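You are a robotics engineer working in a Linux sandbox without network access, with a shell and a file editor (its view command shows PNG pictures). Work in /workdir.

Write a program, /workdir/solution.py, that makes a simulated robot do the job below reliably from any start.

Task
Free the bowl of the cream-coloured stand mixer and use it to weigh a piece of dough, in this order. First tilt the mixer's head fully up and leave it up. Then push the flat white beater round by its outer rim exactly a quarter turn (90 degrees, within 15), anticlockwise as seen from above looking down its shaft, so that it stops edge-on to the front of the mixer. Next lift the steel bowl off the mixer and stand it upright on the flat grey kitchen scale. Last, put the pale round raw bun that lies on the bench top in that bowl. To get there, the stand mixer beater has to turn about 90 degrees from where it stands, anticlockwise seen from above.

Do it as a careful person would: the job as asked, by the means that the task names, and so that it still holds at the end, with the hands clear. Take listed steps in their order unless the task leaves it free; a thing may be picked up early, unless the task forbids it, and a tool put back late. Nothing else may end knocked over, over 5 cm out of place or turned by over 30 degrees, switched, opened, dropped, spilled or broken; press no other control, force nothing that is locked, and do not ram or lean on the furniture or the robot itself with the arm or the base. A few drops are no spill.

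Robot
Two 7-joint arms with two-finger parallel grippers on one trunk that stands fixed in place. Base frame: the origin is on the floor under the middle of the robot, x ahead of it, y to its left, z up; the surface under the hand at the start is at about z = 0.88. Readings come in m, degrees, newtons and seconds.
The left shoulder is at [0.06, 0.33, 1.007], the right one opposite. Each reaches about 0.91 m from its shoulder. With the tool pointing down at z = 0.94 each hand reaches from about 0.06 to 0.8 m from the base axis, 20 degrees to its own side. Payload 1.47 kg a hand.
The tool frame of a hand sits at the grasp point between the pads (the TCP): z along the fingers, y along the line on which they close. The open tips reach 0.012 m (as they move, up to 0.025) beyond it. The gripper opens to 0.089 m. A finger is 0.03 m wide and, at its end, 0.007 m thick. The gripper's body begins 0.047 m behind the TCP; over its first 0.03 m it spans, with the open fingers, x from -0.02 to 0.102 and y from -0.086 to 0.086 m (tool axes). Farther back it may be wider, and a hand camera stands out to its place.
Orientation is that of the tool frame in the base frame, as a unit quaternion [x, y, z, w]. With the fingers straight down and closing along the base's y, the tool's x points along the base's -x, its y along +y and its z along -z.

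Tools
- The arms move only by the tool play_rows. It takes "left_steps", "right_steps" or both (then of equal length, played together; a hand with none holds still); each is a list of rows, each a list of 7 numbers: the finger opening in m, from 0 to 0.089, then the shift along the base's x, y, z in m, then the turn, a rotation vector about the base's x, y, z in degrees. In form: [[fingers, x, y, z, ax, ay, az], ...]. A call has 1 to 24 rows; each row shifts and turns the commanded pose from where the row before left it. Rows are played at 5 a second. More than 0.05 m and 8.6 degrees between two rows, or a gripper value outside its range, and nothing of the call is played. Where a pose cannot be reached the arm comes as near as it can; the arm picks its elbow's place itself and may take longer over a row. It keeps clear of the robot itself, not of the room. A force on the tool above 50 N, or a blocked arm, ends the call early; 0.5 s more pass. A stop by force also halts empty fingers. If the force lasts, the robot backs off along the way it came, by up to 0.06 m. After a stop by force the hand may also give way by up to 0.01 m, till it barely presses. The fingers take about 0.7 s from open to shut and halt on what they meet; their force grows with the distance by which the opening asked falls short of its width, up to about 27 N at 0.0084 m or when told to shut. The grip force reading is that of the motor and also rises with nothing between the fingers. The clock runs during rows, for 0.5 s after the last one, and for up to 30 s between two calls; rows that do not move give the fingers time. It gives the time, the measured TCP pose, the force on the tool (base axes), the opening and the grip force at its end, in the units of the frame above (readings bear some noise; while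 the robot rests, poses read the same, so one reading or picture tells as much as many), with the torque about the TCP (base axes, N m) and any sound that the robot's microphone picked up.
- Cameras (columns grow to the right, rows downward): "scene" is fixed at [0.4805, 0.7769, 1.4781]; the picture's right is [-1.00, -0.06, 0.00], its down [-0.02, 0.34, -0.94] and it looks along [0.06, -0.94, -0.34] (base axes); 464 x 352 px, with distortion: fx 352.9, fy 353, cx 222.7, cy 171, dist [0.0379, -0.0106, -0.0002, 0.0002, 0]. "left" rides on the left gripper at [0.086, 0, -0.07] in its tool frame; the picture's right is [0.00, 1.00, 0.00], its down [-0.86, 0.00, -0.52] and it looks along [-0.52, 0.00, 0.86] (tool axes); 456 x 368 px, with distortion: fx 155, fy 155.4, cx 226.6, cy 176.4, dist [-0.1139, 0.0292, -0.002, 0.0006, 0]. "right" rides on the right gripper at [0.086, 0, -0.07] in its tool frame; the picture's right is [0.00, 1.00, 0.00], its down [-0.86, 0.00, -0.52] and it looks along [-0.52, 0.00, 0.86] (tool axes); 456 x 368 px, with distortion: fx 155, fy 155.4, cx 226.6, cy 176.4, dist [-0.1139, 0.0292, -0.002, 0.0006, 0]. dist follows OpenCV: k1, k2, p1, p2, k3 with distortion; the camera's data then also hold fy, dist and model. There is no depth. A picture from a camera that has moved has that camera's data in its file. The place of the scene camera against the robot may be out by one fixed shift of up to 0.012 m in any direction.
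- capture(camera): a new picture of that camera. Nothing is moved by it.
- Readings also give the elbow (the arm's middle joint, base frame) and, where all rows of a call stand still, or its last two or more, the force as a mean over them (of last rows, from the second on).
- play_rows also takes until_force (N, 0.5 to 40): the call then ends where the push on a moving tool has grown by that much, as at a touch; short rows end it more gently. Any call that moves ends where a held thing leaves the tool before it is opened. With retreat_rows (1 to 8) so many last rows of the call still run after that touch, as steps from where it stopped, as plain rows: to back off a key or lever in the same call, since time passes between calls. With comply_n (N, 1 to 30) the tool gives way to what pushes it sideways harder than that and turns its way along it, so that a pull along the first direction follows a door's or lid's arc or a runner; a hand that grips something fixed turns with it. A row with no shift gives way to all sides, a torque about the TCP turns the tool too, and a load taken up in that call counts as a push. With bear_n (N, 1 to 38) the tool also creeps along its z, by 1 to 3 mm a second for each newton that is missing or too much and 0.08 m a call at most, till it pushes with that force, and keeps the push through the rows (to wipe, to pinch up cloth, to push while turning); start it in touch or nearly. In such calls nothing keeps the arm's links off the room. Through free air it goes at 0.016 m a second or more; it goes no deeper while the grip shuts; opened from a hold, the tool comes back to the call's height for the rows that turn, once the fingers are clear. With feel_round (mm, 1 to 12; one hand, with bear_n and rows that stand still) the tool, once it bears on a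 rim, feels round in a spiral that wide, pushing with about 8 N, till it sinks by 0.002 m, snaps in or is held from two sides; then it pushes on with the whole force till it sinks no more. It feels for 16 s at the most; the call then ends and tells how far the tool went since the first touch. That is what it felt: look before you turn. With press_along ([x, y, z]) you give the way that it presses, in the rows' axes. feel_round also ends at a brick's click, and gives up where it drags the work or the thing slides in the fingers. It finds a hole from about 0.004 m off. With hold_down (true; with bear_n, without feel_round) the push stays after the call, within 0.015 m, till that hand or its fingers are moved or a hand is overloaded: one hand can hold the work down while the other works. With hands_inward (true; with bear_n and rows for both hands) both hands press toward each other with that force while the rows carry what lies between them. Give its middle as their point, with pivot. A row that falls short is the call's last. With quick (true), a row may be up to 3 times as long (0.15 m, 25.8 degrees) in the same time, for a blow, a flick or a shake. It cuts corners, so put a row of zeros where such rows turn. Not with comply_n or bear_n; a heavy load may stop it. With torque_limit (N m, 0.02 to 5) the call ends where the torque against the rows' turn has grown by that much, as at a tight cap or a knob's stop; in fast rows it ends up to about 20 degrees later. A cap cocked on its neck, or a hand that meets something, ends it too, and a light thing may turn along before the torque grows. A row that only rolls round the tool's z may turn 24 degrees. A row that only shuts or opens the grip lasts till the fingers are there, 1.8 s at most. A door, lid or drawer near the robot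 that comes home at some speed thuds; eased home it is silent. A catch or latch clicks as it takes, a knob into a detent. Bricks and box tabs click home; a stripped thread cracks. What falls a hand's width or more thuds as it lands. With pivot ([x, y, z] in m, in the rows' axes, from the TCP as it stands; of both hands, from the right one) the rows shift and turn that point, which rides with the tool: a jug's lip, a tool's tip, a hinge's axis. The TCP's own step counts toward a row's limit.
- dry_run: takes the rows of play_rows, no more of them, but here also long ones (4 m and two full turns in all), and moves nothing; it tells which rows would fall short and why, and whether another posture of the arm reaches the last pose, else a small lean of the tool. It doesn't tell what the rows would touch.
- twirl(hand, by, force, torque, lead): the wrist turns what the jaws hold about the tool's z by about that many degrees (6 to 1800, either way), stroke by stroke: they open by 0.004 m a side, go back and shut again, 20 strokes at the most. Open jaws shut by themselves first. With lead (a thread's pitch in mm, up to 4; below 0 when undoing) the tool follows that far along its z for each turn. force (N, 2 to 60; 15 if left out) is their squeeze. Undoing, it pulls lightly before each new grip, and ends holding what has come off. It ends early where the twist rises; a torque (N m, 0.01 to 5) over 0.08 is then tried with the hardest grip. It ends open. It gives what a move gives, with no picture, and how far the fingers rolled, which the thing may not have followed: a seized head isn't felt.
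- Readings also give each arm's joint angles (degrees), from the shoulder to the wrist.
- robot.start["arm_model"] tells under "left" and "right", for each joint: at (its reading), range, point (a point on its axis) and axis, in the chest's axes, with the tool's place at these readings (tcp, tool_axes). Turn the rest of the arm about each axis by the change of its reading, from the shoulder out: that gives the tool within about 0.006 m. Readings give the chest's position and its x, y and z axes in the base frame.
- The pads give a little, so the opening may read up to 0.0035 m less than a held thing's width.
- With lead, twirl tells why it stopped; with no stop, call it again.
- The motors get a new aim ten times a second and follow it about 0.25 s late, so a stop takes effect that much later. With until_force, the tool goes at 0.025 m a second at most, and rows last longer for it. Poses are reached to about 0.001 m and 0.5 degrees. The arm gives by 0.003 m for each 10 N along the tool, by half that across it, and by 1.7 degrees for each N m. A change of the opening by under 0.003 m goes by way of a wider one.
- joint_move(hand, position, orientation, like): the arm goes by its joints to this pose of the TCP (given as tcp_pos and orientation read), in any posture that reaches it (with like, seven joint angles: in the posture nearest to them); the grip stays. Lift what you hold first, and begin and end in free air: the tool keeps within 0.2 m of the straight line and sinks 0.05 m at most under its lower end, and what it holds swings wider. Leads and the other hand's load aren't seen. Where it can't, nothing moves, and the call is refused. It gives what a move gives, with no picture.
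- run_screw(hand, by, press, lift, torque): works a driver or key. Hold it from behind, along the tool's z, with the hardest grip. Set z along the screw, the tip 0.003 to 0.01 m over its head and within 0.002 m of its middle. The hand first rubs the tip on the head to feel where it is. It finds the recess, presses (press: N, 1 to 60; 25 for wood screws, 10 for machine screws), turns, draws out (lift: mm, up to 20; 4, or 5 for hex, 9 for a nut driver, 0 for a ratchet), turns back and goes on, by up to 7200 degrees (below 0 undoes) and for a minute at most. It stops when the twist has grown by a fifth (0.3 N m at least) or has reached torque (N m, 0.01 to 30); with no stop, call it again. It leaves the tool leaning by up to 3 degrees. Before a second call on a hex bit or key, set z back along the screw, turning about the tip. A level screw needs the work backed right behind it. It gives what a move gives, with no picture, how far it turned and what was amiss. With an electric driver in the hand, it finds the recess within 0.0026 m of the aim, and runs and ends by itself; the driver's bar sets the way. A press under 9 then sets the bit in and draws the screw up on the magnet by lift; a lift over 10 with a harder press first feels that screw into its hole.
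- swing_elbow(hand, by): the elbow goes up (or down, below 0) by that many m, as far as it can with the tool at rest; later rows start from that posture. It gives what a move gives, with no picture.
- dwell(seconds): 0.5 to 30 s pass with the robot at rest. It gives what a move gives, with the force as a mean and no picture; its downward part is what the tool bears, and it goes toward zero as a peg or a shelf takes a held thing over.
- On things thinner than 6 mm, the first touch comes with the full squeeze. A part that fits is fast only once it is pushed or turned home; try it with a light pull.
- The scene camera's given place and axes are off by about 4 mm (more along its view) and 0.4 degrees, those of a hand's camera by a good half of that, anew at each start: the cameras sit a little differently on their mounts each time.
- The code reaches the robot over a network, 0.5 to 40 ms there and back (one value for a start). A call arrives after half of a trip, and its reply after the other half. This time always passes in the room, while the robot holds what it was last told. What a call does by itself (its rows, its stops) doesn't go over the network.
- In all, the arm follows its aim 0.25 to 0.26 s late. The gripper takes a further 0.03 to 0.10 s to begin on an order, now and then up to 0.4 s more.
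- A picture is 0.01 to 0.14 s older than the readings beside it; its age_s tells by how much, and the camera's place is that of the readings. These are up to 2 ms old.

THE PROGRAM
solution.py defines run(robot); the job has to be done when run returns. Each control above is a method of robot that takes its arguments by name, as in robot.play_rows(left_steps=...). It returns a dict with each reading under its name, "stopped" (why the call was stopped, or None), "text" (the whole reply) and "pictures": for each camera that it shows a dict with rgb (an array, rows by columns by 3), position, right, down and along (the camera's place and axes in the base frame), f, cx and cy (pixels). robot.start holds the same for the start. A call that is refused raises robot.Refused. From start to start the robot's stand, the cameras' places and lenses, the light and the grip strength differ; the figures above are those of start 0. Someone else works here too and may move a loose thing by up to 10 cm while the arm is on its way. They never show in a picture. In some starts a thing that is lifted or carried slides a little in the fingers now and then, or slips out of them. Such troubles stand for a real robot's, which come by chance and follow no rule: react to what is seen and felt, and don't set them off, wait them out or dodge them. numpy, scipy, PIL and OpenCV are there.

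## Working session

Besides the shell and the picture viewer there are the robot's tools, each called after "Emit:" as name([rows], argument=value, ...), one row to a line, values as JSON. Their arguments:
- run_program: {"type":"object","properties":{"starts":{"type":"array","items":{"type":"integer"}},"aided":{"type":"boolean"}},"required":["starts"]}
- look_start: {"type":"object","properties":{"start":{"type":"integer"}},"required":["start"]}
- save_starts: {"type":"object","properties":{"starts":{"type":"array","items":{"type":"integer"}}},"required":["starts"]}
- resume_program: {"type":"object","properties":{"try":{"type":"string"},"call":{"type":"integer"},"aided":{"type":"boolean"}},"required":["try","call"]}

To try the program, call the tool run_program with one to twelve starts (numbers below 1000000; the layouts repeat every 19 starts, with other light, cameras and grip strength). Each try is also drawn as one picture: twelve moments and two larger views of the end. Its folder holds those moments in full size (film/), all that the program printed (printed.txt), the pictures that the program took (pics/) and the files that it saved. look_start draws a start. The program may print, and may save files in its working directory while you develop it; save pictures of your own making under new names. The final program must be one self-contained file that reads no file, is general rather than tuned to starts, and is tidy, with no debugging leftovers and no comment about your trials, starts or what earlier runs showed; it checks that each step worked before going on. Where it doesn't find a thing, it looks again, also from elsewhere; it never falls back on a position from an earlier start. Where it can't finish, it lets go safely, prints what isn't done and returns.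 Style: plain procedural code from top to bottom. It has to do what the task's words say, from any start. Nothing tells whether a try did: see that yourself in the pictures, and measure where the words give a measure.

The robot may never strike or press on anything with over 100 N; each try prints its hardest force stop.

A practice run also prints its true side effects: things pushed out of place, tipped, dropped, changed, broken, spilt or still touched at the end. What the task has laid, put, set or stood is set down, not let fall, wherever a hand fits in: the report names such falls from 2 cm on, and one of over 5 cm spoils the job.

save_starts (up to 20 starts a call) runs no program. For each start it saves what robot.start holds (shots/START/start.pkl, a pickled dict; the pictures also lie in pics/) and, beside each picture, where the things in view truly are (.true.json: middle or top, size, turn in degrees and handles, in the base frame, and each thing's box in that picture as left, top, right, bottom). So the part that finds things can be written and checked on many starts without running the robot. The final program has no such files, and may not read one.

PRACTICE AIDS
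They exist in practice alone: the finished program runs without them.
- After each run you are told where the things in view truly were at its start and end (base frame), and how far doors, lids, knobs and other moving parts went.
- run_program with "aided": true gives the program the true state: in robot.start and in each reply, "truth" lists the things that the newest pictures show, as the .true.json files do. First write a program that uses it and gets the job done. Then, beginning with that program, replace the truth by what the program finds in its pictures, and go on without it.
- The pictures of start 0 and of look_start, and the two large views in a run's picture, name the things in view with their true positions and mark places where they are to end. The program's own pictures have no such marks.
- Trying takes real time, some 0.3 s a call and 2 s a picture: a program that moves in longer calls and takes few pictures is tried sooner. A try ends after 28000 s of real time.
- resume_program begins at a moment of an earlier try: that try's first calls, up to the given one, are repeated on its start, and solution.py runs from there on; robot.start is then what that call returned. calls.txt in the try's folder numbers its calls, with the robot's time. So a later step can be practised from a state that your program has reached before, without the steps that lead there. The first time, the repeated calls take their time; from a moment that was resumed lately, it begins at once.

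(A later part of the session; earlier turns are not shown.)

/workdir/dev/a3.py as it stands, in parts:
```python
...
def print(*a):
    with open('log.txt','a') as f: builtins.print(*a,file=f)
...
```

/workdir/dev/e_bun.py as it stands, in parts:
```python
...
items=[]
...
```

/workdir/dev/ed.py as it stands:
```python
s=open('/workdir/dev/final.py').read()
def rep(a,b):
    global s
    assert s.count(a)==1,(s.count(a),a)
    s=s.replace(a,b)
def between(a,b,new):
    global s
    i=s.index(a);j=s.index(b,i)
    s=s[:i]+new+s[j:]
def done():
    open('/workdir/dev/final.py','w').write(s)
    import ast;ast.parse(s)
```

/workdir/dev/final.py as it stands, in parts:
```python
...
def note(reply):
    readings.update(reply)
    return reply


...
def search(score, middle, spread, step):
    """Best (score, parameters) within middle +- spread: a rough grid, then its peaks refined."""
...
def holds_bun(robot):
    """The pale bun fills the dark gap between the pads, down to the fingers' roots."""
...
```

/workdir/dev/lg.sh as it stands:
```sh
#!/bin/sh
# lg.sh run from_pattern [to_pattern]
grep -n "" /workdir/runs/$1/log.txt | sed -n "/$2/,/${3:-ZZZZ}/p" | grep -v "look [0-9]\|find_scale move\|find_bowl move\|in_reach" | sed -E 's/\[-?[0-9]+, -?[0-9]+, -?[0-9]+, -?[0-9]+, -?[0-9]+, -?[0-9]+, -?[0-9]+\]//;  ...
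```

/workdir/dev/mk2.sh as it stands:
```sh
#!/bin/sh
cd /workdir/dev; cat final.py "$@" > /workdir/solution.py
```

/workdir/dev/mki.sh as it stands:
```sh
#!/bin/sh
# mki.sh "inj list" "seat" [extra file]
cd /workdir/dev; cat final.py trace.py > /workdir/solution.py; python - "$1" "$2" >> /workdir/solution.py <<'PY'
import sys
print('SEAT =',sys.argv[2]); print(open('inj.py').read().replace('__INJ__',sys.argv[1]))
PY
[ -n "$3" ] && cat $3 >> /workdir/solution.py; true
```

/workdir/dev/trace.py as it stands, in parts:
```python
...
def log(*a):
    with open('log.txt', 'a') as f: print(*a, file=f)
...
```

```bash
cd /workdir/dev; cat trace.py inj.py; ls ../runs | tail -20; ./lg.sh 024_start9 "pick_bun\|find_bun" | head -80
```

```text
# ======== development tracing (not part of the final program)
import sys, time, pickle, traceback
np.set_printoptions(precision=4, suppress=True, linewidth=200)
def log(*a):
    with open('log.txt', 'a') as f: print(*a, file=f)
TRUTH = {}
VIEWS = []
_note = note
def note(reply):
    _note(reply)
    for t in reply.get('truth') or []:
        if 'centre' in t:
            old = TRUTH.get(t['name'])
            if old and t['name'] not in ('mixer bowl', 'raw bun', 'stand mixer head', 'stand mixer beater', 'speed dial') and 'dial' not in t['name'] and np.linalg.norm(np.subtract(old['centre'], t['centre'])) > .003:
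                log('   MOVED', t['name'], old['centre'], t['centre'], t.get('yaw'))
            TRUTH[t['name']] = t
    return reply
def state():
    g = lambda n, *k: [TRUTH.get(n, {}).get(x) for x in k]
    return '' if not TRUTH else f"| {g('stand mixer head','now')[0]} {g('stand mixer beater','now')[0]} {g('mixer bowl','centre','tilt','yaw')} {g('raw bun','centre')[0]}"
def caller():
    f = sys._getframe(2)
    while f.f_code.co_name in ('shift', 'look_from', 'load', 'w', '<listcomp>'): f = f.f_back
    return f.f_code.co_name
def wrap_move(f):
    def w(robot, hand, *a, **k):
        try: r = f(robot, hand, *a, **k)
        except Exception:
            log('  EXC', readings['text'][-400:]); raise
        finally:
            log(' ', caller(), f.__name__, hand[0], 't', readings['time'], pose(hand)[0].round(3), 'F', readings[hand + '_ft_force'], 'op', opening(hand), readings[hand + '_gripper_force'],
                np.round(readings[hand + '_joint angles']).astype(int).tolist(), 'STOP ' + readings['stopped'][:70] if readings['stopped'] else '', state())
        return r
    return w
def wrap(f):
    def w(*a, **k):
        t = time.process_time(); r = f(*a, **k)
        log('*', caller(), f.__name__, '%.1fs' % (time.process_time() - t), np.round(r, 2) if isinstance(r, (float, np.ndarray)) else (round(float(r[0]), 2), r[1]) if f.__name__.startswith('fit') else r)
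        return r
    return w
move, set_fingers = wrap_move(move), wrap_move(set_fingers)
for n in 'fit_mixer fit_rim fit_scale fit_bun holds_bun mean_force swing_head reach_round_bun take_weight catch_bowl way_to_bare_bench grasp_bowl in_reach'.split(): globals()[n] = wrap(globals()[n])
_look = look
def look(robot, hand):
    v = _look(robot, hand)
    VIEWS.append(('%02d_%s' % (len(VIEWS), caller()), {k: x for k, x in v.items() if k != 'image'}, readings.get('truth'), (pose(hand), opening(hand))))
    log('  look', VIEWS[-1][0])
    return v
_run = run
def run(robot):
    try: _run(robot)
    finally: pickle.dump(VIEWS, open('data.pk', 'wb'))

# ======== fault injection (development only)
INJ = __INJ__
class Inj:
    def __init__(s, r): s.r = r; s.done = set(); s.Refused = r.Refused; s.start = r.start
    def __getattr__(s, n): return getattr(s.r, n)
    def play_rows(s, **k):
        hand = 'left' if 'left_steps' in k else 'right'
        rows = k[hand + '_steps']
        for n, (h, cond, width, count) in enumerate(INJ):
            if n in s.done or h != hand or ('bowl' if h == 'left' else 'bun') not in carried: continue
            p = pose(hand)[0].copy()
            for i, r in enumerate(rows):
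                p += r[1:4]
                if eval(cond):
                    s.done.add(n); log('  INJECT', n, p)
                    k2 = dict(k); k2[hand + '_steps'] = rows[:i + 1]; s.r.play_rows(**k2)
                    rep = s.r.play_rows(**{hand + '_steps': [[width, 0, 0, 0, 0, 0, 0]] * count})
                    rep['stopped'] = 'the held thing left the tool (injected)'
                    return rep
        return s.r.play_rows(**k)
def raise_head(robot):
    return {'seat': np.array(SEAT), 'yaw': 0.0, 'tilt': 50, 'beater': 90}
def turn_beater(robot, mixer): pass
def ready_left_arm(robot): pass
_run2 = run
def run(robot): _run2(Inj(robot))
017_start9
018_start0
018_start1
018_start2
019_start1
019_start11
019_start2
020_start11
020_start14
020_start15
020_start16
020_start17
020_start18
021_start11
021_start7
021_start8
021_start9
022_start9
023_start9
024_start9
86: find_bun move r t 239.7 [ 0.435 -0.239 1.16 ] F [-0.1, 0.1, 0.4] op 0.089 0.2 | 49.9 84.1 [[0.46, -0.01, 0.973], 0, -80.0] [0.45, -0.2, 0.904]
88:* find_bun fit_bun 0.1s (0.96, array([ 0.4487, -0.2015, 0.905 ]))
90: pick_bun move r t 248.9 [ 0.45 -0.202 1.107] F [0.3, 0.1, -0.3] op 0.089 0.1 | 49.9 84.1 [[0.46, -0.01, 0.973], 0, -80.0] [0.45, -0.2, 0.904]
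91: reach_round_bun move r t 254.6 [ 0.448 -0.202 0.985] F [0.4, -0.2, 0.5] op 0.089 0.1 | 49.9 84.1 [[0.46, -0.01, 0.973], 0, -80.0] [0.45, -0.2, 0.904]
93:* reach_round_bun fit_bun 0.0s (0.96, array([ 0.4497, -0.201 , 0.905 ]))
94: reach_round_bun move r t 256.8 [ 0.45 -0.202 0.949] F [0.6, -0.2, -0.2] op 0.089 0.0 | 49.9 84.1 [[0.46, -0.01, 0.973], 0, -80.0] [0.45, -0.2, 0.904]
96:* reach_round_bun fit_bun 0.0s (0.96, array([ 0.4502, -0.2015, 0.905 ]))
97: reach_round_bun move r t 259.3 [ 0.449 -0.201 0.909] F [-0.4, -0.7, 0.0] op 0.089 0.1 | 49.9 84.1 [[0.46, -0.01, 0.973], 0, -80.0] [0.45, -0.2, 0.904]
98:* pick_bun reach_round_bun 0.1s there
99: pick_bun set_fingers r t 260.8 [ 0.449 -0.201 0.91 ] F [-0.3, -0.8, 0.7] op 0.0548 2.7 | 49.9 84.1 [[0.46, -0.01, 0.973], 0, -80.0] [0.45, -0.2, 0.904]
100: pick_bun move r t 262.1 [ 0.45 -0.199 0.94 ] F [0.8, -0.9, -0.4] op 0.0546 1.7 | 49.9 84.1 [[0.46, -0.01, 0.973], 0, -80.0] [0.451, -0.198, 0.933]
102:* pick_bun holds_bun 0.0s True
103: pick_bun move r t 264.3 [ 0.449 -0.202 1.108] F [-0.2, 0.1, -0.9] op 0.0546 2.0 | 49.9 84.1 [[0.46, -0.01, 0.973], 0, -80.0] [0.45, -0.2, 1.101]
105:* pick_bun holds_bun 0.0s True
106: look_into_bowl move r t 266.7 [ 0.442 -0.023 1.155] F [0.2, -1.2, -0.5] op 0.0546 1.2 | 49.9 84.1 [[0.46, -0.01, 0.973], 0, -80.0] [0.443, -0.022, 1.147]
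108:* look_into_bowl fit_rim 0.0s (0.53, array([0.4583, 0.0086, 1.0476, 0. , 0. ]))
109:* look_into_bowl fit_bun 0.0s (0.25, array([0.5081, 0.0526, 0.9271]))
111:* move_bun holds_bun 0.0s True
113: INJECT 0 [ 0.4466 -0.0144 1.1435]
114: lay_bun move r t 269.0 [ 0.447 -0.015 1.144] F [-0.6, -0.2, -0.8] op 0.0704 0.1 STOP the held thing left the tool (injected) | 49.9 84.1 [[0.46, -0.01, 0.973], 0, -80.0] [0.45, -0.006, 
116:* lay_bun holds_bun 0.0s True
117: lay_bun move r t 270.6 [0.46 0.009 1.109] F [0.9, 0.2, 0.3] op 0.0534 0.1 | 49.9 84.1 [[0.46, -0.01, 0.973], 0, -80.0] [0.45, -0.006, 0.93]
118: look_into_bowl move r t 272.1 [ 0.438 -0.022 1.157] F [0.0, -0.3, 0.3] op 0.0534 0.2 | 49.9 84.1 [[0.46, -0.01, 0.973], 0, -80.0] [0.45, -0.006, 0.93]
120:* look_into_bowl fit_rim 0.0s (0.56, array([0.4583, 0.0089, 1.0476, 0. , 0. ]))
121:* look_into_bowl fit_bun 0.0s (0.69, array([ 0.4521, -0.0044, 0.9271]))
123:* move_bun holds_bun 0.0s True
125: lay_bun move r t 273.9 [0.462 0.012 1.107] F [-0.2, -0.9, -0.5] op 0.0534 0.0 | 49.9 84.1 [[0.46, -0.01, 0.973], 0, -80.0] [0.45, -0.006, 0.93]
126: lay_bun move r t 281.1 [0.46 0.012 0.954] F [-0.1, -0.7, 1.6] op 0.0534 0.6 STOP row 17 (right hand): the force on the tool changed by as mu | 49.9 84.1 [[0.46, -0.01, 0.973], 0, -80.0]
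128:* lay_bun holds_bun 0.0s True
129: lay_bun move r t 284.2 [0.459 0.009 1.107] F [-0.2, -0.4, -0.6] op 0.0534 0.1 | 49.9 84.1 [[0.46, -0.01, 0.973], 0, -80.0] [0.45, -0.005, 0.929]
130: look_into_bowl move r t 285.8 [ 0.438 -0.021 1.158] F [-0.6, -0.4, -0.8] op 0.0534 0.1 | 49.9 84.1 [[0.46, -0.01, 0.973], 0, -80.0] [0.45, -0.005, 0.929]
132:* look_into_bowl fit_rim 0.0s (0.57, array([0.458 , 0.0082, 1.0476, 0. , 0. ]))
133:* look_into_bowl fit_bun 0.0s (0.74, array([ 0.4505, -0.0025, 0.9271]))
135:* move_bun holds_bun 0.0s True
137: lay_bun move r t 287.5 [0.46 0.012 1.108] F [0.7, -0.5, 0.4] op 0.0534 0.1 | 49.9 84.1 [[0.46, -0.01, 0.973], 0, -80.0] [0.45, -0.005, 0.929]
138: lay_bun move r t 294.6 [0.46 0.011 0.954] F [0.5, -0.1, 1.9] op 0.0534 0.3 STOP row 17 (right hand): the force on the tool changed by as mu | 49.9 84.1 [[0.46, -0.01, 0.973], 0, -80.0] 
140:* lay_bun holds_bun 0.0s True
141: lay_bun move r t 297.9 [0.459 0.01 1.108] F [0.2, -0.7, 0.0] op 0.0534 0.2 | 49.9 84.1 [[0.46, -0.01, 0.973], 0, -80.0] [0.45, -0.005, 0.928]
142: look_into_bowl move r t 299.4 [ 0.438 -0.021 1.157] F [0.4, 0.7, -0.3] op 0.0534 0.1 | 49.9 84.1 [[0.46, -0.01, 0.973], 0, -80.0] [0.45, -0.005, 0.928]
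144:* look_into_bowl fit_rim 0.0s (0.56, array([0.4555, 0.0054, 1.0476, 0. , 0. ]))
145:* look_into_bowl fit_bun 0.0s (0.78, array([ 0.4508, -0.0021, 0.9271]))
147:* move_bun holds_bun 0.0s True
149: lay_bun move r t 301.1 [0.456 0.006 1.107] F [-0.7, 0.6, -0.6] op 0.0534 0.1 | 49.9 84.1 [[0.46, -0.01, 0.973], 0, -80.0] [0.45, -0.005, 0.928]
150: lay_bun move r t 308.2 [0.459 0.009 0.954] F [-0.3, 0.1, 1.8] op 0.0534 0.9 STOP row 17 (right hand): the force on the tool changed by as mu | 49.9 84.1 [[0.46, -0.01, 0.973], 0, -80.0]
152:* lay_bun holds_bun 0.0s True
153: lay_bun move r t 311.4 [0.456 0.007 1.108] F [-0.9, 0.3, -0.3] op 0.0534 0.0 | 49.9 84.1 [[0.46, -0.01, 0.973], 0, -80.0] [0.45, -0.005, 0.928]
154: let_go move r t 312.4 [0.456 0.007 1.108] F [0.8, 0.0, 0.3] op 0.0534 0.0 | 49.9 84.1 [[0.46, -0.01, 0.973], 0, -80.0] [0.45, -0.005, 0.928]
155: let_go move r t 330.0 [ 0.45 -0.2 0.908] F [-0.3, 0.3, 0.7] op 0.0534 0.0 | 49.9 84.1 [[0.46, -0.01, 0.973], 0, -80.0] [0.45, -0.005, 0.928]
156: let_go set_fingers l t 331.6 [0.35 0.331 1.229] F [-0.3, 0.1, 0.1] op 0.062 0.1 | 49.9 84.1 [[0.46, -0.01, 0.973], 0, -80.0] [0.45, -0.005, 0.928]
158: let_go move l t 334.8 [0.326 0.33 1.284] F [0.0, -0.1, 0.0] op 0.062 0.0 | 49.9 84.1 [[0.46, -0.01, 0.973], 0, -80.0] [0.45, -0.005, 0.928]
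159: let_go set_fingers r t 336.3 [ 0.45 -0.2 0.909] F [-0.2, 0.6, -1.0] op 0.0757 0.1 | 49.9 84.1 [[0.46, -0.01, 0.973], 0, -80.0] [0.45, -0.005, 0.928]
161: let_go move r t 339.5 [ 0.449 -0.201 0.969] F [-0.3, 0.5, 0.5] op 0.0757 0.0 | 49.9 84.1 [[0.46, -0.01, 0.973], 0, -80.0] [0.45, -0.005, 0.928]
```

```bash
cd /workdir; python - <<'E'
import glob,re
for f in sorted(glob.glob('runs/0[12]*/log.txt')):
    L=[l for l in open(f) if re.search(r'(pick_bun|lay_bun|look_into_bowl) (move|set_fingers) r',l)]
    o=[]
    for l in L:
        m=re.search(r'op ([\d.]+) ([\d.]+)',l)
        if 0.05<float(m[1])<0.06:o.append(f'{m[1][3:]}/{m[2]}')
    if o:print(f[5:-8],' '.join(o))
E
```

```text
018_start0 55/2.7 547/2.0 547/1.3 547/1.8 547/1.4 547/1.6
018_start2 546/3.3 543/2.3 543/1.7 543/0.8 543/1.4
019_start1 553/3.0 548/1.8 545/1.4 545/1.5 545/2.0 547/1.8
019_start2 548/2.8 545/1.2 545/1.2 545/1.5 545/1.3 545/1.8
020_start14 551/2.5 548/1.8 545/1.3 545/1.5 545/1.7 548/1.7
020_start15 547/2.9 546/2.2 546/1.6 546/1.4 546/1.4 546/2.2
020_start16 538/3.4 533/1.9 533/1.6 533/1.5 533/1.7 533/1.8
020_start17 548/2.3 547/2.1 547/1.8 547/1.4 547/1.6 547/1.9
020_start18 547/2.9 544/2.0 544/2.3 544/1.8 544/1.5 544/2.5
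021_start11 553/2.6 547/1.9 547/1.9 547/1.9 547/1.4 547/2.2
021_start7 546/2.5 542/1.4 542/1.5 542/1.1 542/1.6 542/1.7
021_start8 551/3.2 546/2.5 546/1.6 546/1.0 546/1.2 546/1.5
021_start9 545/2.5 543/2.0 543/1.7 543/1.9 543/1.9 543/1.8
023_start9 55/2.5 544/1.9 545/2.9 54/1.4 54/1.6 54/1.1 54/1.5 543/2.2
024_start9 548/2.7 546/1.7 546/2.0 546/1.2 534/0.1 534/0.2 534/0.0 534/0.6 534/0.1 534/0.1 534/0.1 534/0.3 534/0.2 534/0.1 534/0.1 534/0.9 534/0.0
```

```bash
cd /workdir/dev; python - <<'E'
from ed import *
between('def holds_bun(robot):','def reach_round_bun','''def holds_bun(robot):
    """The soft bun pushes back on the pads with a newton or two; empty fingers feel nothing."""
    return np.mean([note(robot.dwell(seconds=0.5))['right_gripper_force'] for _ in range(3)]) > 0.6


''')
done()
E
cat ../runs/024_start9/calls.txt | sed -n '1,400p' | awk 'NR>=60' | cut -c1-120 | head -80; ./mki.sh "[('right','p[1]>-0.02',0.07,3)]" "[0.7495,0.1438,0.9205]"
```

```text
60 83.2 s capture
61 84.5 s play_rows
62 84.6 s capture
63 89.6 s play_rows
64 92.8 s joint_move
65 94.5 s play_rows
66 94.6 s capture
67 97.2 s play_rows
68 97.2 s capture
69 98.6 s play_rows
70 98.6 s capture
71 100.8 s play_rows
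72 104.0 s play_rows
73 105.7 s play_rows
74 106.9 s play_rows
75 108.1 s play_rows
76 109.2 s play_rows
77 110.4 s dwell
78 114.7 s play_rows
79 115.8 s dwell
80 118.3 s play_rows
81 119.9 s play_rows
82 121.8 s play_rows
83 123.0 s dwell
84 124.1 s dwell
85 125.8 s play_rows
86 127.4 s play_rows
87 128.3 s play_rows
88 128.3 s capture
89 130.9 s play_rows
90 131.0 s capture
91 132.3 s play_rows
92 132.3 s capture
93 134.8 s play_rows
94 134.9 s capture
95 154.8 s play_rows
96 158.1 s play_rows
97 159.8 s play_rows
98 161.5 s play_rows
99 165.9 s play_rows
100 167.1 s dwell
101 169.2 s play_rows
102 170.3 s dwell
103 171.2 s play_rows
104 172.4 s dwell
105 173.3 s play_rows
106 174.5 s dwell
107 176.7 s play_rows
108 178.5 s play_rows
109 179.4 s play_rows
110 179.4 s capture
111 181.4 s play_rows
112 181.4 s capture
113 182.8 s play_rows
114 182.8 s capture
115 184.9 s play_rows
116 188.2 s play_rows
117 189.9 s play_rows
118 191.1 s play_rows
119 192.2 s play_rows
120 193.5 s play_rows
121 194.6 s dwell
122 196.1 s play_rows
123 197.2 s dwell
124 201.5 s play_rows
125 202.7 s dwell
126 203.6 s play_rows
127 203.6 s capture
128 208.2 s play_rows
129 209.4 s dwell
130 210.3 s play_rows
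131 210.4 s capture
132 213.7 s play_rows
133 214.8 s dwell
134 215.8 s play_rows
135 215.8 s capture
136 217.2 s play_rows
137 217.3 s capture
138 218.7 s dwell
139 220.2 s play_rows
```

Emit:
resume_program(try="runs/021_start9", call=64, aided=true)

```text
start 9: the program ran to its end; ended at 251 s after 109 calls; force stops 0; side effects: none; picture: runs/025_start9/film.png
truly, at the start (base frame, m): stand mixer head middle [0.831, 0.14, 1.166], turned to -0.0 degrees (shut 0.0, open 50.0); stand mixer beater middle [0.75, 0.14, 1.011], turned to 0.0 degrees (shut 0.0, open 180.0); mixer bowl middle [0.75, 0.122, 0.996], turned -90.0 degrees; kitchen scale pan top [0.458, 0.01, 0.898], turned -90.0 degrees; raw bun middle [0.45, -0.2, 0.904]; microwave power dial middle [0.695, 0.392, 1.074], turned to 180.0 degrees (shut 0.0, open 180.0); tea towel middle [0.511, 0.51, 0.881], its own corners [[0.327, 0.649, 0.881], [0.325, 0.386, 0.881], [0.687, 0.377, 0.881], [0.69, 0.64, 0.881]], 100% lying open; kitchen scale tare button middle [0.354, -0.045, 0.899], slid to -0.0 (shut 0.0, open 0.002); kitchen cleaner bottle trigger middle [0.366, 0.758, 1.105], turned to -0.0 degrees (shut 0.0, open 20.0)
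truly, at the end (base frame, m): stand mixer head middle [0.916, 0.14, 1.242], turned to 49.8 degrees (shut 0.0, open 50.0); stand mixer beater middle [0.746, 0.14, 1.204], turned to 84.1 degrees (shut 0.0, open 180.0); mixer bowl middle [0.458, -0.005, 0.973], turned -76.0 degrees; raw bun middle [0.468, 0.033, 0.93]; microwave power dial middle [0.695, 0.392, 1.074], turned to 180.0 degrees (shut 0.0, open 180.0); kitchen scale tare button middle [0.354, -0.045, 0.899], slid to -0.0 (shut 0.0, open 0.002); tea towel middle [0.511, 0.51, 0.881], its own corners [[0.327, 0.649, 0.881], [0.325, 0.386, 0.881], [0.687, 0.377, 0.881], [0.69, 0.64, 0.881]], 100% lying open; microwave timer dial middle [0.695, 0.392, 0.977], turned to 0.0 degrees (shut 0.0, open 300.0); kitchen scale middle [0.44, 0.01, 0.889], turned -90.0 degrees
truly, parts that move: stand mixer head turns from 0 (shut) to 50 (open) degrees: -0 at the start, -0 to 50 on the way, 49.8 at the end; stand mixer beater turns from 0 (shut) to 180 (open) degrees: 0 at the start, 0 to 84.1 on the way, 84.1 at the end; microwave power dial turns from 0 (shut) to 180 (open) degrees: 180 at the start, 180 to 180 on the way, 180 at the end; kitchen scale tare button slides from 0 (shut) to 2 (open) mm: -0 at the start, -0 to -0 on the way, -0 at the end; kitchen cleaner bottle trigger turns from 0 (shut) to 20 (open) degrees: -0 at the start, -0 to -0 on the way, -0 at the end; microwave timer dial turns from 0 (shut) to 300 (open) degrees: 0 at the start, 0 to 0 on the way, 0 at the end; top steel cabinet drawer slides from 0 (shut) to 475 (open) mm: 0 at the start, 0 to 0 on the way, 0 at the end; stand mixer speed dial turns from 0 (shut) to 120 (open) degrees: 0 at the start, 0 to 0 on the way, 0 at the end
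Done: the head is up, the beater is edge-on, and the bun lies in the bowl on the scale.
```

```bash
cd /workdir/dev; ./lg.sh 025_start9 "find_bun" | head -50; cat ../runs/025_start9/printed.txt; ls ../runs/025_start9; sh mk2.sh trace.py
```

```text
98: find_bun move r t 210.8 [ 0.437 -0.239 1.161] F [0.0, -0.3, 0.2] op 0.089 0.2 | 49.8 84.1 [[0.458, -0.005, 0.973], 0, -76.0] [0.45, -0.2, 0.904]
100:* find_bun fit_bun 0.1s (0.96, array([ 0.449 , -0.2015, 0.905 ]))
102: pick_bun move r t 218.9 [ 0.449 -0.2 1.109] F [-0.1, 0.0, -0.2] op 0.089 0.0 | 49.8 84.1 [[0.458, -0.005, 0.973], 0, -76.0] [0.45, -0.2, 0.904]
103: reach_round_bun move r t 224.6 [ 0.448 -0.203 0.986] F [-0.2, -0.4, -0.6] op 0.089 0.1 | 49.8 84.1 [[0.458, -0.005, 0.973], 0, -76.0] [0.45, -0.2, 0.904]
105:* reach_round_bun fit_bun 0.0s (0.73, array([ 0.4493, -0.2015, 0.905 ]))
106: reach_round_bun move r t 226.8 [ 0.449 -0.201 0.95 ] F [-0.2, 0.2, -0.3] op 0.089 0.1 | 49.8 84.1 [[0.458, -0.005, 0.973], 0, -76.0] [0.45, -0.2, 0.904]
108:* reach_round_bun fit_bun 0.0s (0.76, array([ 0.451 , -0.2005, 0.905 ]))
109: reach_round_bun move r t 229.3 [ 0.452 -0.2 0.908] F [0.7, -0.5, 0.5] op 0.089 0.1 | 49.8 84.1 [[0.458, -0.005, 0.973], 0, -76.0] [0.45, -0.2, 0.904]
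110:* pick_bun reach_round_bun 0.1s there
111: pick_bun set_fingers r t 231.1 [ 0.452 -0.2 0.909] F [-0.8, 0.0, 1.4] op 0.0547 3.0 | 49.8 84.1 [[0.458, -0.005, 0.973], 0, -76.0] [0.452, -0.2, 0.903]
112: pick_bun move r t 232.4 [ 0.451 -0.2 0.939] F [-0.2, -0.1, -0.9] op 0.0542 1.6 | 49.8 84.1 [[0.458, -0.005, 0.973], 0, -76.0] [0.452, -0.2, 0.932]
113:* pick_bun holds_bun 0.0s True
114: pick_bun move r t 237.7 [ 0.45 -0.202 1.108] F [0.4, 0.2, -0.9] op 0.0542 2.3 | 49.8 84.1 [[0.458, -0.005, 0.973], 0, -76.0] [0.45, -0.201, 1.101]
115:* pick_bun holds_bun 0.0s True
116: INJECT 0 [ 0.4395 -0.0192 1.1583]
117: look_into_bowl move r t 244.2 [ 0.438 -0.019 1.159] F [0.2, -0.3, 0.1] op 0.0706 0.0 STOP the held thing left the tool (injected) | 49.8 84.1 [[0.458, -0.005, 0.973], 0, -76.0] [0.468, 
119:* look_into_bowl fit_rim 0.1s (0.62, array([0.4551, 0.0139, 1.0483, 0. , 0. ]))
120:* look_into_bowl fit_bun 0.0s (0.74, array([0.4651, 0.0392, 0.9278]))
121:* move_bun holds_bun 0.0s False
122: look_into_bowl move r t 248.6 [ 0.436 -0.016 1.157] F [0.1, 0.1, 0.2] op 0.0884 0.0 | 49.8 84.1 [[0.458, -0.005, 0.973], 0, -76.0] [0.468, 0.033, 0.93]
124:* look_into_bowl fit_rim 0.1s (0.64, array([0.4557, 0.0139, 1.0483, 0. , 0. ]))
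125:* look_into_bowl fit_bun 0.0s (0.75, array([0.4647, 0.0379, 0.9278]))
126: move_bun move r t 251.1 [ 0.379 -0.28 1.221] F [-0.1, 0.2, -0.2] op 0.0884 0.1 | 49.8 84.1 [[0.458, -0.005, 0.973], 0, -76.0] [0.468, 0.033, 0.93]
Done: the head is up, the beater is edge-on, and the bun lies in the bowl on the scale.
calls.txt
data.pk
film
film.png
log.txt
pics
printed.txt
solution.py
```

Emit:
run_program(starts=[19,20,21,22,23,24,25,26], aided=true)

```text
start 19: the program ran to its end; ended at 218 s after 149 calls; force stops 0; side effects: none; picture: runs/026_start19/film.png
truly, at the start (base frame, m): stand mixer head middle [0.831, 0.14, 1.166], turned to -0.0 degrees (shut 0.0, open 50.0); stand mixer beater middle [0.75, 0.14, 1.011], turned to 0.0 degrees (shut 0.0, open 180.0); mixer bowl middle [0.75, 0.122, 0.996], turned -90.0 degrees; kitchen scale pan top [0.458, 0.01, 0.898], turned -90.0 degrees; raw bun middle [0.45, -0.2, 0.904]; microwave power dial middle [0.695, 0.392, 1.074], turned to 180.0 degrees (shut 0.0, open 180.0); tea towel middle [0.511, 0.51, 0.881], its own corners [[0.327, 0.649, 0.881], [0.325, 0.386, 0.881], [0.687, 0.377, 0.881], [0.69, 0.64, 0.881]], 100% lying open; kitchen scale tare button middle [0.354, -0.045, 0.899], slid to -0.0 (shut 0.0, open 0.002); kitchen cleaner bottle trigger middle [0.366, 0.758, 1.105], turned to -0.0 degrees (shut 0.0, open 20.0)
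truly, at the end (base frame, m): stand mixer head middle [0.916, 0.14, 1.242], turned to 49.9 degrees (shut 0.0, open 50.0); stand mixer beater middle [0.746, 0.14, 1.204], turned to 85.9 degrees (shut 0.0, open 180.0); mixer bowl middle [0.457, -0.008, 0.973], turned -86.0 degrees; raw bun middle [0.454, 0.008, 0.928]; microwave power dial middle [0.695, 0.392, 1.074], turned to 180.0 degrees (shut 0.0, open 180.0); kitchen scale tare button middle [0.354, -0.045, 0.899], slid to -0.0 (shut 0.0, open 0.002); tea towel middle [0.511, 0.51, 0.881], its own corners [[0.327, 0.649, 0.881], [0.325, 0.386, 0.881], [0.687, 0.377, 0.881], [0.69, 0.64, 0.881]], 100% lying open; microwave timer dial middle [0.695, 0.392, 0.977], turned to 0.0 degrees (shut 0.0, open 300.0); kitchen scale middle [0.44, 0.01, 0.889], turned -90.0 degrees
truly, parts that move: stand mixer head turns from 0 (shut) to 50 (open) degrees: -0 at the start, -0 to 50 on the way, 49.9 at the end; stand mixer beater turns from 0 (shut) to 180 (open) degrees: 0 at the start, 0 to 85.9 on the way, 85.9 at the end; microwave power dial turns from 0 (shut) to 180 (open) degrees: 180 at the start, 180 to 180 on the way, 180 at the end; kitchen scale tare button slides from 0 (shut) to 2 (open) mm: -0 at the start, -0 to -0 on the way, -0 at the end; kitchen cleaner bottle trigger turns from 0 (shut) to 20 (open) degrees: -0 at the start, -0 to -0 on the way, -0 at the end; microwave timer dial turns from 0 (shut) to 300 (open) degrees: 0 at the start, 0 to 0 on the way, 0 at the end; stand mixer speed dial turns from 0 (shut) to 120 (open) degrees: 0 at the start, 0 to 0 on the way, 0 at the end; microwave door turns from 0 (shut) to 100 (open) degrees: 0 at the start, 0 to 0 on the way, 0 at the end
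Done: the head is up, the beater is edge-on, and the bun lies in the bowl on the scale.

start 20: the program ran to its end; ended at 233 s after 159 calls; force stops 0; side effects: none; picture: runs/026_start20/film.png
truly, at the start (base frame, m): stand mixer head middle [0.881, 0.14, 1.166], turned to -0.0 degrees (shut 0.0, open 50.0); stand mixer beater middle [0.8, 0.14, 1.011], turned to 0.0 degrees (shut 0.0, open 180.0); mixer bowl middle [0.8, 0.122, 0.996], turned -90.0 degrees; kitchen scale pan top [0.508, 0.01, 0.898], turned -90.0 degrees; raw bun middle [0.5, -0.2, 0.904]; kitchen scale tare button middle [0.404, -0.045, 0.899], slid to -0.0 (shut 0.0, open 0.002)
truly, at the end (base frame, m): stand mixer head middle [0.966, 0.14, 1.242], turned to 49.9 degrees (shut 0.0, open 50.0); stand mixer beater middle [0.796, 0.14, 1.204], turned to 88.3 degrees (shut 0.0, open 180.0); mixer bowl middle [0.516, -0.014, 0.973], turned -88.0 degrees; raw bun middle [0.519, 0.002, 0.928]; kitchen scale tare button middle [0.404, -0.045, 0.899], slid to -0.0 (shut 0.0, open 0.002); microwave power dial middle [0.745, 0.392, 1.074], turned to 180.0 degrees (shut 0.0, open 180.0); tea towel middle [0.561, 0.51, 0.881], its own corners [[0.377, 0.649, 0.881], [0.375, 0.386, 0.881], [0.737, 0.377, 0.881], [0.74, 0.64, 0.881]], 100% lying open
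truly, parts that move: stand mixer head turns from 0 (shut) to 50 (open) degrees: -0 at the start, -0 to 50 on the way, 49.9 at the end; stand mixer beater turns from 0 (shut) to 180 (open) degrees: 0 at the start, 0 to 88.3 on the way, 88.3 at the end; kitchen scale tare button slides from 0 (shut) to 2 (open) mm: -0 at the start, -0 to -0 on the way, -0 at the end; microwave power dial turns from 0 (shut) to 180 (open) degrees: 180 at the start, 180 to 180 on the way, 180 at the end; microwave timer dial turns from 0 (shut) to 300 (open) degrees: 0 at the start, 0 to 0 on the way, 0 at the end; stand mixer speed dial turns from 0 (shut) to 120 (open) degrees: 0 at the start, 0 to 0 on the way, 0 at the end; microwave door turns from 0 (shut) to 100 (open) degrees: 0 at the start, 0 to 0 on the way, 0 at the end; top steel cabinet drawer slides from 0 (shut) to 475 (open) mm: 0 at the start, 0 to 0 on the way, 0 at the end
Done: the head is up, the beater is edge-on, and the bun lies in the bowl on the scale.

start 21: the program ran to its end; ended at 221 s after 145 calls; force stops 0; side effects: none; picture: runs/026_start21/film.png
truly, at the start (base frame, m): stand mixer head middle [0.831, 0.19, 1.166], turned to -0.0 degrees (shut 0.0, open 50.0); stand mixer beater middle [0.75, 0.19, 1.011], turned to 0.0 degrees (shut 0.0, open 180.0); mixer bowl middle [0.75, 0.172, 0.996], turned -90.0 degrees; kitchen scale pan top [0.458, 0.06, 0.898], turned -90.0 degrees; raw bun middle [0.45, -0.15, 0.904]; microwave power dial middle [0.695, 0.442, 1.074], turned to 180.0 degrees (shut 0.0, open 180.0); kitchen scale middle [0.44, 0.06, 0.889], turned -90.0 degrees
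truly, at the end (base frame, m): stand mixer head middle [0.916, 0.19, 1.242], turned to 49.9 degrees (shut 0.0, open 50.0); stand mixer beater middle [0.746, 0.19, 1.204], turned to 91.5 degrees (shut 0.0, open 180.0); mixer bowl middle [0.459, 0.046, 0.973], turned -88.0 degrees; raw bun middle [0.455, 0.06, 0.928]; microwave power dial middle [0.695, 0.442, 1.074], turned to 180.0 degrees (shut 0.0, open 180.0); kitchen scale tare button middle [0.354, 0.005, 0.899], slid to -0.0 (shut 0.0, open 0.002); microwave timer dial middle [0.695, 0.442, 0.977], turned to 0.0 degrees (shut 0.0, open 300.0); kitchen scale middle [0.44, 0.06, 0.889], turned -90.0 degrees; tea towel middle [0.511, 0.56, 0.881], its own corners [[0.327, 0.699, 0.881], [0.325, 0.436, 0.881], [0.687, 0.427, 0.881], [0.69, 0.69, 0.881]], 100% lying open
truly, parts that move: stand mixer head turns from 0 (shut) to 50 (open) degrees: -0 at the start, -0 to 50 on the way, 49.9 at the end; stand mixer beater turns from 0 (shut) to 180 (open) degrees: 0 at the start, 0 to 91.5 on the way, 91.5 at the end; microwave power dial turns from 0 (shut) to 180 (open) degrees: 180 at the start, 180 to 180 on the way, 180 at the end; microwave timer dial turns from 0 (shut) to 300 (open) degrees: 0 at the start, 0 to 0 on the way, 0 at the end; kitchen scale tare button slides from 0 (shut) to 2 (open) mm: -0 at the start, -0 to -0 on the way, -0 at the end; stand mixer speed dial turns from 0 (shut) to 120 (open) degrees: 0 at the start, 0 to 0 on the way, 0 at the end; microwave door turns from 0 (shut) to 100 (open) degrees: 0 at the start, 0 to 0 on the way, 0 at the end; top steel cabinet drawer slides from 0 (shut) to 475 (open) mm: 0 at the start, 0 to 0 on the way, 0 at the end
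Done: the head is up, the beater is edge-on, and the bun lies in the bowl on the scale.

start 22: the program ran to its end; ended at 244 s after 157 calls; force stops 0; side effects: none; picture: runs/026_start22/film.png
truly, at the start (base frame, m): stand mixer head middle [0.831, 0.14, 1.166], turned to -0.0 degrees (shut 0.0, open 50.0); stand mixer beater middle [0.75, 0.14, 1.011], turned to 0.0 degrees (shut 0.0, open 180.0); mixer bowl middle [0.75, 0.122, 0.996], turned -90.0 degrees; kitchen scale pan top [0.458, 0.01, 0.898], turned -90.0 degrees; raw bun middle [0.45, -0.2, 0.904]; microwave power dial middle [0.695, 0.392, 1.074], turned to 180.0 degrees (shut 0.0, open 180.0); tea towel middle [0.511, 0.51, 0.881], its own corners [[0.327, 0.649, 0.881], [0.325, 0.386, 0.881], [0.687, 0.377, 0.881], [0.69, 0.64, 0.881]], 100% lying open; kitchen scale tare button middle [0.354, -0.045, 0.899], slid to -0.0 (shut 0.0, open 0.002); kitchen cleaner bottle trigger middle [0.366, 0.758, 1.105], turned to -0.0 degrees (shut 0.0, open 20.0)
truly, at the end (base frame, m): stand mixer head middle [0.916, 0.14, 1.242], turned to 49.9 degrees (shut 0.0, open 50.0); stand mixer beater middle [0.746, 0.14, 1.204], turned to 93.4 degrees (shut 0.0, open 180.0); mixer bowl middle [0.461, -0.008, 0.973], turned -87.0 degrees; raw bun middle [0.458, 0.006, 0.928]; microwave power dial middle [0.695, 0.392, 1.074], turned to 180.0 degrees (shut 0.0, open 180.0); kitchen scale tare button middle [0.354, -0.045, 0.899], slid to -0.0 (shut 0.0, open 0.002); tea towel middle [0.511, 0.51, 0.881], its own corners [[0.327, 0.649, 0.881], [0.325, 0.386, 0.881], [0.687, 0.377, 0.881], [0.69, 0.64, 0.881]], 100% lying open; microwave timer dial middle [0.695, 0.392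, 0.977], turned to 0.0 degrees (shut 0.0, open 300.0); kitchen scale middle [0.44, 0.01, 0.889], turned -90.0 degrees
truly, parts that move: stand mixer head turns from 0 (shut) to 50 (open) degrees: -0 at the start, -0 to 50 on the way, 49.9 at the end; stand mixer beater turns from 0 (shut) to 180 (open) degrees: 0 at the start, 0 to 93.4 on the way, 93.4 at the end; microwave power dial turns from 0 (shut) to 180 (open) degrees: 180 at the start, 180 to 180 on the way, 180 at the end; kitchen scale tare button slides from 0 (shut) to 2 (open) mm: -0 at the start, -0 to -0 on the way, -0 at the end; kitchen cleaner bottle trigger turns from 0 (shut) to 20 (open) degrees: -0 at the start, -0 to -0 on the way, -0 at the end; microwave timer dial turns from 0 (shut) to 300 (open) degrees: 0 at the start, 0 to 0 on the way, 0 at the end; stand mixer speed dial turns from 0 (shut) to 120 (open) degrees: 0 at the start, 0 to 0 on the way, 0 at the end; microwave door turns from 0 (shut) to 100 (open) degrees: 0 at the start, 0 to 0 on the way, 0 at the end
Done: the head is up, the beater is edge-on, and the bun lies in the bowl on the scale.

start 23: the program ran to its end; ended at 236 s after 159 calls; force stops 0; side effects: none; picture: runs/026_start23/film.png
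truly, at the start (base frame, m): stand mixer head middle [0.881, 0.14, 1.166], turned to -0.0 degrees (shut 0.0, open 50.0); stand mixer beater middle [0.8, 0.14, 1.011], turned to 0.0 degrees (shut 0.0, open 180.0); mixer bowl middle [0.8, 0.122, 0.996], turned -90.0 degrees; kitchen scale pan top [0.508, 0.01, 0.898], turned -90.0 degrees; raw bun middle [0.5, -0.2, 0.904]; kitchen scale tare button middle [0.404, -0.045, 0.899], slid to -0.0 (shut 0.0, open 0.002)
truly, at the end (base frame, m): stand mixer head middle [0.966, 0.14, 1.242], turned to 49.9 degrees (shut 0.0, open 50.0); stand mixer beater middle [0.796, 0.14, 1.204], turned to 87.1 degrees (shut 0.0, open 180.0); mixer bowl middle [0.513, -0.015, 0.973], turned -82.0 degrees; raw bun middle [0.512, 0.003, 0.928]; mixer bowl top [0.511, 0.003, 0.904], turned -82.0 degrees; kitchen scale tare button middle [0.404, -0.045, 0.899], slid to -0.0 (shut 0.0, open 0.002); microwave power dial middle [0.745, 0.392, 1.074], turned to 180.0 degrees (shut 0.0, open 180.0); tea towel middle [0.561, 0.51, 0.881], its own corners [[0.377, 0.649, 0.881], [0.375, 0.386, 0.881], [0.737, 0.377, 0.881], [0.74, 0.64, 0.881]], 100% lying open
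truly, parts that move: stand mixer head turns from 0 (shut) to 50 (open) degrees: -0 at the start, -0 to 50 on the way, 49.9 at the end; stand mixer beater turns from 0 (shut) to 180 (open) degrees: 0 at the start, 0 to 87.1 on the way, 87.1 at the end; kitchen scale tare button slides from 0 (shut) to 2 (open) mm: -0 at the start, -0 to -0 on the way, -0 at the end; microwave power dial turns from 0 (shut) to 180 (open) degrees: 180 at the start, 180 to 180 on the way, 180 at the end; microwave timer dial turns from 0 (shut) to 300 (open) degrees: 0 at the start, 0 to 0 on the way, 0 at the end; stand mixer speed dial turns from 0 (shut) to 120 (open) degrees: 0 at the start, 0 to 0 on the way, 0 at the end; microwave door turns from 0 (shut) to 100 (open) degrees: 0 at the start, 0 to 0 on the way, 0 at the end; top steel cabinet drawer slides from 0 (shut) to 475 (open) mm: 0 at the start, 0 to 0 on the way, 0 at the end
Done: the head is up, the beater is edge-on, and the bun lies in the bowl on the scale.

start 24: the program ran to its end; ended at 209 s after 141 calls; force stops 0; side effects: none; picture: runs/026_start24/film.png
truly, at the start (base frame, m): stand mixer head middle [0.831, 0.19, 1.166], turned to -0.0 degrees (shut 0.0, open 50.0); stand mixer beater middle [0.75, 0.19, 1.011], turned to 0.0 degrees (shut 0.0, open 180.0); mixer bowl middle [0.75, 0.172, 0.996], turned -90.0 degrees; kitchen scale pan top [0.458, 0.06, 0.898], turned -90.0 degrees; raw bun middle [0.45, -0.15, 0.904]; microwave power dial middle [0.695, 0.442, 1.074], turned to 180.0 degrees (shut 0.0, open 180.0); kitchen scale middle [0.44, 0.06, 0.889], turned -90.0 degrees
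truly, at the end (base frame, m): stand mixer head middle [0.916, 0.19, 1.242], turned to 49.9 degrees (shut 0.0, open 50.0); stand mixer beater middle [0.746, 0.19, 1.204], turned to 85.0 degrees (shut 0.0, open 180.0); mixer bowl middle [0.46, 0.041, 0.973], turned -86.0 degrees; raw bun middle [0.46, 0.057, 0.928]; microwave power dial middle [0.695, 0.442, 1.074], turned to 180.0 degrees (shut 0.0, open 180.0); kitchen scale tare button middle [0.354, 0.005, 0.899], slid to -0.0 (shut 0.0, open 0.002); microwave timer dial middle [0.695, 0.442, 0.977], turned to 0.0 degrees (shut 0.0, open 300.0); kitchen scale middle [0.44, 0.06, 0.889], turned -90.0 degrees; tea towel middle [0.511, 0.56, 0.881], its own corners [[0.327, 0.699, 0.881], [0.325, 0.436, 0.881], [0.687, 0.427, 0.881], [0.69, 0.69, 0.881]], 100% lying open
truly, parts that move: stand mixer head turns from 0 (shut) to 50 (open) degrees: -0 at the start, -0 to 50 on the way, 49.9 at the end; stand mixer beater turns from 0 (shut) to 180 (open) degrees: 0 at the start, 0 to 85 on the way, 85 at the end; microwave power dial turns from 0 (shut) to 180 (open) degrees: 180 at the start, 180 to 180 on the way, 180 at the end; microwave timer dial turns from 0 (shut) to 300 (open) degrees: 0 at the start, 0 to 0 on the way, 0 at the end; kitchen scale tare button slides from 0 (shut) to 2 (open) mm: -0 at the start, -0 to -0 on the way, -0 at the end; stand mixer speed dial turns from 0 (shut) to 120 (open) degrees: 0 at the start, 0 to 0 on the way, 0 at the end; microwave door turns from 0 (shut) to 100 (open) degrees: 0 at the start, 0 to 0 on the way, 0 at the end; top steel cabinet drawer slides from 0 (shut) to 475 (open) mm: 0 at the start, 0 to 0 on the way, 0 at the end
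Done: the head is up, the beater is edge-on, and the bun lies in the bowl on the scale.

start 25: the program ran to its end; ended at 207 s after 135 calls; force stops 0; side effects: none; picture: runs/026_start25/film.png
truly, at the start (base frame, m): stand mixer head middle [0.831, 0.14, 1.166], turned to -0.0 degrees (shut 0.0, open 50.0); stand mixer beater middle [0.75, 0.14, 1.011], turned to 0.0 degrees (shut 0.0, open 180.0); mixer bowl middle [0.75, 0.122, 0.996], turned -90.0 degrees; kitchen scale pan top [0.458, 0.01, 0.898], turned -90.0 degrees; raw bun middle [0.45, -0.2, 0.904]; microwave power dial middle [0.695, 0.392, 1.074], turned to 180.0 degrees (shut 0.0, open 180.0); tea towel middle [0.511, 0.51, 0.881], its own corners [[0.327, 0.649, 0.881], [0.325, 0.386, 0.881], [0.687, 0.377, 0.881], [0.69, 0.64, 0.881]], 100% lying open; kitchen scale tare button middle [0.354, -0.045, 0.899], slid to -0.0 (shut 0.0, open 0.002); kitchen cleaner bottle trigger middle [0.366, 0.758, 1.105], turned to -0.0 degrees (shut 0.0, open 20.0)
truly, at the end (base frame, m): stand mixer head middle [0.916, 0.14, 1.242], turned to 49.9 degrees (shut 0.0, open 50.0); stand mixer beater middle [0.746, 0.14, 1.204], turned to 89.3 degrees (shut 0.0, open 180.0); mixer bowl middle [0.461, -0.008, 0.973], turned -86.0 degrees; raw bun middle [0.459, 0.007, 0.928]; microwave power dial middle [0.695, 0.392, 1.074], turned to 180.0 degrees (shut 0.0, open 180.0); kitchen scale tare button middle [0.354, -0.045, 0.899], slid to -0.0 (shut 0.0, open 0.002); tea towel middle [0.511, 0.51, 0.881], its own corners [[0.327, 0.649, 0.881], [0.325, 0.386, 0.881], [0.687, 0.377, 0.881], [0.69, 0.64, 0.881]], 100% lying open; microwave timer dial middle [0.695, 0.392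, 0.977], turned to 0.0 degrees (shut 0.0, open 300.0); kitchen scale middle [0.44, 0.01, 0.889], turned -90.0 degrees
truly, parts that move: stand mixer head turns from 0 (shut) to 50 (open) degrees: -0 at the start, -0 to 50 on the way, 49.9 at the end; stand mixer beater turns from 0 (shut) to 180 (open) degrees: 0 at the start, 0 to 89.3 on the way, 89.3 at the end; microwave power dial turns from 0 (shut) to 180 (open) degrees: 180 at the start, 180 to 180 on the way, 180 at the end; kitchen scale tare button slides from 0 (shut) to 2 (open) mm: -0 at the start, -0 to -0 on the way, -0 at the end; kitchen cleaner bottle trigger turns from 0 (shut) to 20 (open) degrees: -0 at the start, -0 to -0 on the way, -0 at the end; microwave timer dial turns from 0 (shut) to 300 (open) degrees: 0 at the start, 0 to 0 on the way, 0 at the end; stand mixer speed dial turns from 0 (shut) to 120 (open) degrees: 0 at the start, 0 to 0 on the way, 0 at the end; microwave door turns from 0 (shut) to 100 (open) degrees: 0 at the start, 0 to 0 on the way, 0 at the end
Done: the head is up, the beater is edge-on, and the bun lies in the bowl on the scale.

start 26: the program ran to its end; ended at 221 s after 148 calls; force stops 0; side effects: none; picture: runs/026_start26/film.png
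truly, at the start (base frame, m): stand mixer head middle [0.881, 0.14, 1.166], turned to -0.0 degrees (shut 0.0, open 50.0); stand mixer beater middle [0.8, 0.14, 1.011], turned to 0.0 degrees (shut 0.0, open 180.0); mixer bowl middle [0.8, 0.122, 0.996], turned -90.0 degrees; kitchen scale pan top [0.508, 0.01, 0.898], turned -90.0 degrees; raw bun middle [0.5, -0.2, 0.904]; kitchen scale tare button middle [0.404, -0.045, 0.899], slid to -0.0 (shut 0.0, open 0.002)
truly, at the end (base frame, m): stand mixer head middle [0.966, 0.14, 1.242], turned to 49.9 degrees (shut 0.0, open 50.0); stand mixer beater middle [0.796, 0.14, 1.204], turned to 88.3 degrees (shut 0.0, open 180.0); mixer bowl middle [0.511, -0.009, 0.973], turned -87.0 degrees; raw bun middle [0.509, 0.003, 0.928]; kitchen scale tare button middle [0.404, -0.045, 0.899], slid to -0.0 (shut 0.0, open 0.002); microwave power dial middle [0.745, 0.392, 1.074], turned to 180.0 degrees (shut 0.0, open 180.0); tea towel middle [0.561, 0.51, 0.881], its own corners [[0.377, 0.649, 0.881], [0.375, 0.386, 0.881], [0.737, 0.377, 0.881], [0.74, 0.64, 0.881]], 100% lying open
truly, parts that move: stand mixer head turns from 0 (shut) to 50 (open) degrees: -0 at the start, -0 to 50 on the way, 49.9 at the end; stand mixer beater turns from 0 (shut) to 180 (open) degrees: 0 at the start, 0 to 88.3 on the way, 88.3 at the end; kitchen scale tare button slides from 0 (shut) to 2 (open) mm: -0 at the start, -0 to -0 on the way, -0 at the end; microwave power dial turns from 0 (shut) to 180 (open) degrees: 180 at the start, 180 to 180 on the way, 180 at the end; microwave timer dial turns from 0 (shut) to 300 (open) degrees: 0 at the start, 0 to 0 on the way, 0 at the end; stand mixer speed dial turns from 0 (shut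) to 120 (open) degrees: 0 at the start, 0 to 0 on the way, 0 at the end; microwave door turns from 0 (shut) to 100 (open) degrees: 0 at the start, 0 to 0 on the way, 0 at the end; top steel cabinet drawer slides from 0 (shut) to 475 (open) mm: 0 at the start, 0 to 0 on the way, 0 at the end
Done: the head is up, the beater is edge-on, and the bun lies in the bowl on the scale.
```

```bash
cd /workdir/dev; cat > sm.py <<'E'
import sys,glob,re
for pat in sys.argv[1:]:
  for f in sorted(glob.glob(f'/workdir/runs/{pat}/log.txt')):
    L=open(f).read().split('\n')
    sc={}
    for l in L:
        m=re.match(r'\* (\w+) (fit_\w+) \S+ \(([-\d.]+)',l)
        if m: sc.setdefault(m[1][:12]+'.'+m[2][4:],[]).append(m[3].replace('0.','.'))
    print(f.split('/')[-2],'grasps',sum('grasp_bowl 0' in l for l in L),'|',' | '.join(k+' '+' '.join(v) for k,v in sc.items()))
    for l in L:
        if 'MOVED' in l or 'EXC' in l or ('STOP' in l and not re.search('set_bowl_down|lay_bun',l)) or 'False' in l and 'in_reach' not in l:
            print('     ',re.sub(r'\[-?\d+(, -?\d+){6}\]','',l)[:230])
E
python sm.py '026_*'
```

```text
026_start19 grasps 1 | find_mixer.mixer .65 .67 | measure_head.mixer .76 .58 | find_scale.scale .66 .63 .6 .63 .53 | find_bowl.rim .69 .68 | find_bun.bun .96 | reach_round_.bun .97 .95 | look_into_bo.rim .43 .65 | look_into_bo.bun .15 .62
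026_start20 grasps 2 | find_mixer.mixer .55 .67 | measure_head.mixer .75 .56 | find_scale.scale .68 .74 .68 .61 .59 | find_bowl.rim .66 .66 .61 | find_bun.bun .98 | reach_round_.bun .96 .95 | look_into_bo.rim .52 .66 | look_into_bo.bun .18 .69
        carry_bowl move l t 111.2 [0.77  0.234 1.064] F [0.0, 1.4, -1.4] op 0.0147 0.4  STOP stopped in row 4 (left hand): the force on the tool changed by as much | 49.9 88.3 [[0.769, 0.126, 0.997], 3, -91.0] [0.5, -0.2, 0.904]
026_start21 grasps 1 | find_mixer.mixer .54 .68 | measure_head.mixer .81 .65 | find_scale.scale .71 .65 .58 .57 | find_bowl.rim .72 .68 | find_bun.bun .97 | reach_round_.bun .96 .95 | look_into_bo.rim .45 .55 | look_into_bo.bun .34 .74
026_start22 grasps 1 | find_mixer.mixer .59 .66 | measure_head.mixer .79 .58 | find_scale.scale .69 .67 .64 .57 | find_bowl.rim .68 .67 | find_bun.bun .98 .86 | reach_round_.bun .97 .96 .76 .75 | look_into_bo.rim .45 .58 | look_into_bo.bun .37 .6
        pick_bun move r t 179.0 [ 0.448 -0.201  0.914] F [0.3, 0.0, 0.1] op 0.0542 1.2  STOP stopped in row 2 (right hand): the held thing left the tool; the comma | 49.9 93.4 [[0.46, -0.008, 0.973], 0, -87.0] [0.449, -0.199, 0.907]
026_start23 grasps 2 | find_mixer.mixer .47 .68 | measure_head.mixer .73 .61 | find_scale.scale .67 .69 .66 .62 .59 | find_bowl.rim .64 .65 .61 | find_bun.bun .99 | reach_round_.bun .96 .94 | look_into_bo.rim .49 .68 | look_into_bo.bun .25 .66
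      * move_bowl take_weight 0.0s False
026_start24 grasps 1 | find_mixer.mixer .53 .69 | measure_head.mixer .81 .71 | find_scale.scale .76 .69 .62 .63 .53 | find_bowl.rim .68 .65 | find_bun.bun .98 | reach_round_.bun .97 .97 | look_into_bo.rim .42 .48 | look_into_bo.bun .45 .7
026_start25 grasps 1 | find_mixer.mixer .53 .68 | measure_head.mixer .8 .64 | find_scale.scale .59 .56 .6 .55 | find_bowl.rim .65 .67 | find_bun.bun .96 | reach_round_.bun .95 .94 | look_into_bo.rim .46 .61 | look_into_bo.bun .36 .62
026_start26 grasps 1 | find_mixer.mixer .6 .66 | measure_head.mixer .81 .67 | find_scale.scale .7 .67 .62 .52 | find_bowl.rim .68 .64 | find_bun.bun .97 | reach_round_.bun .97 .97 | look_into_bo.rim .52 .61 | look_into_bo.bun .26 .66
```

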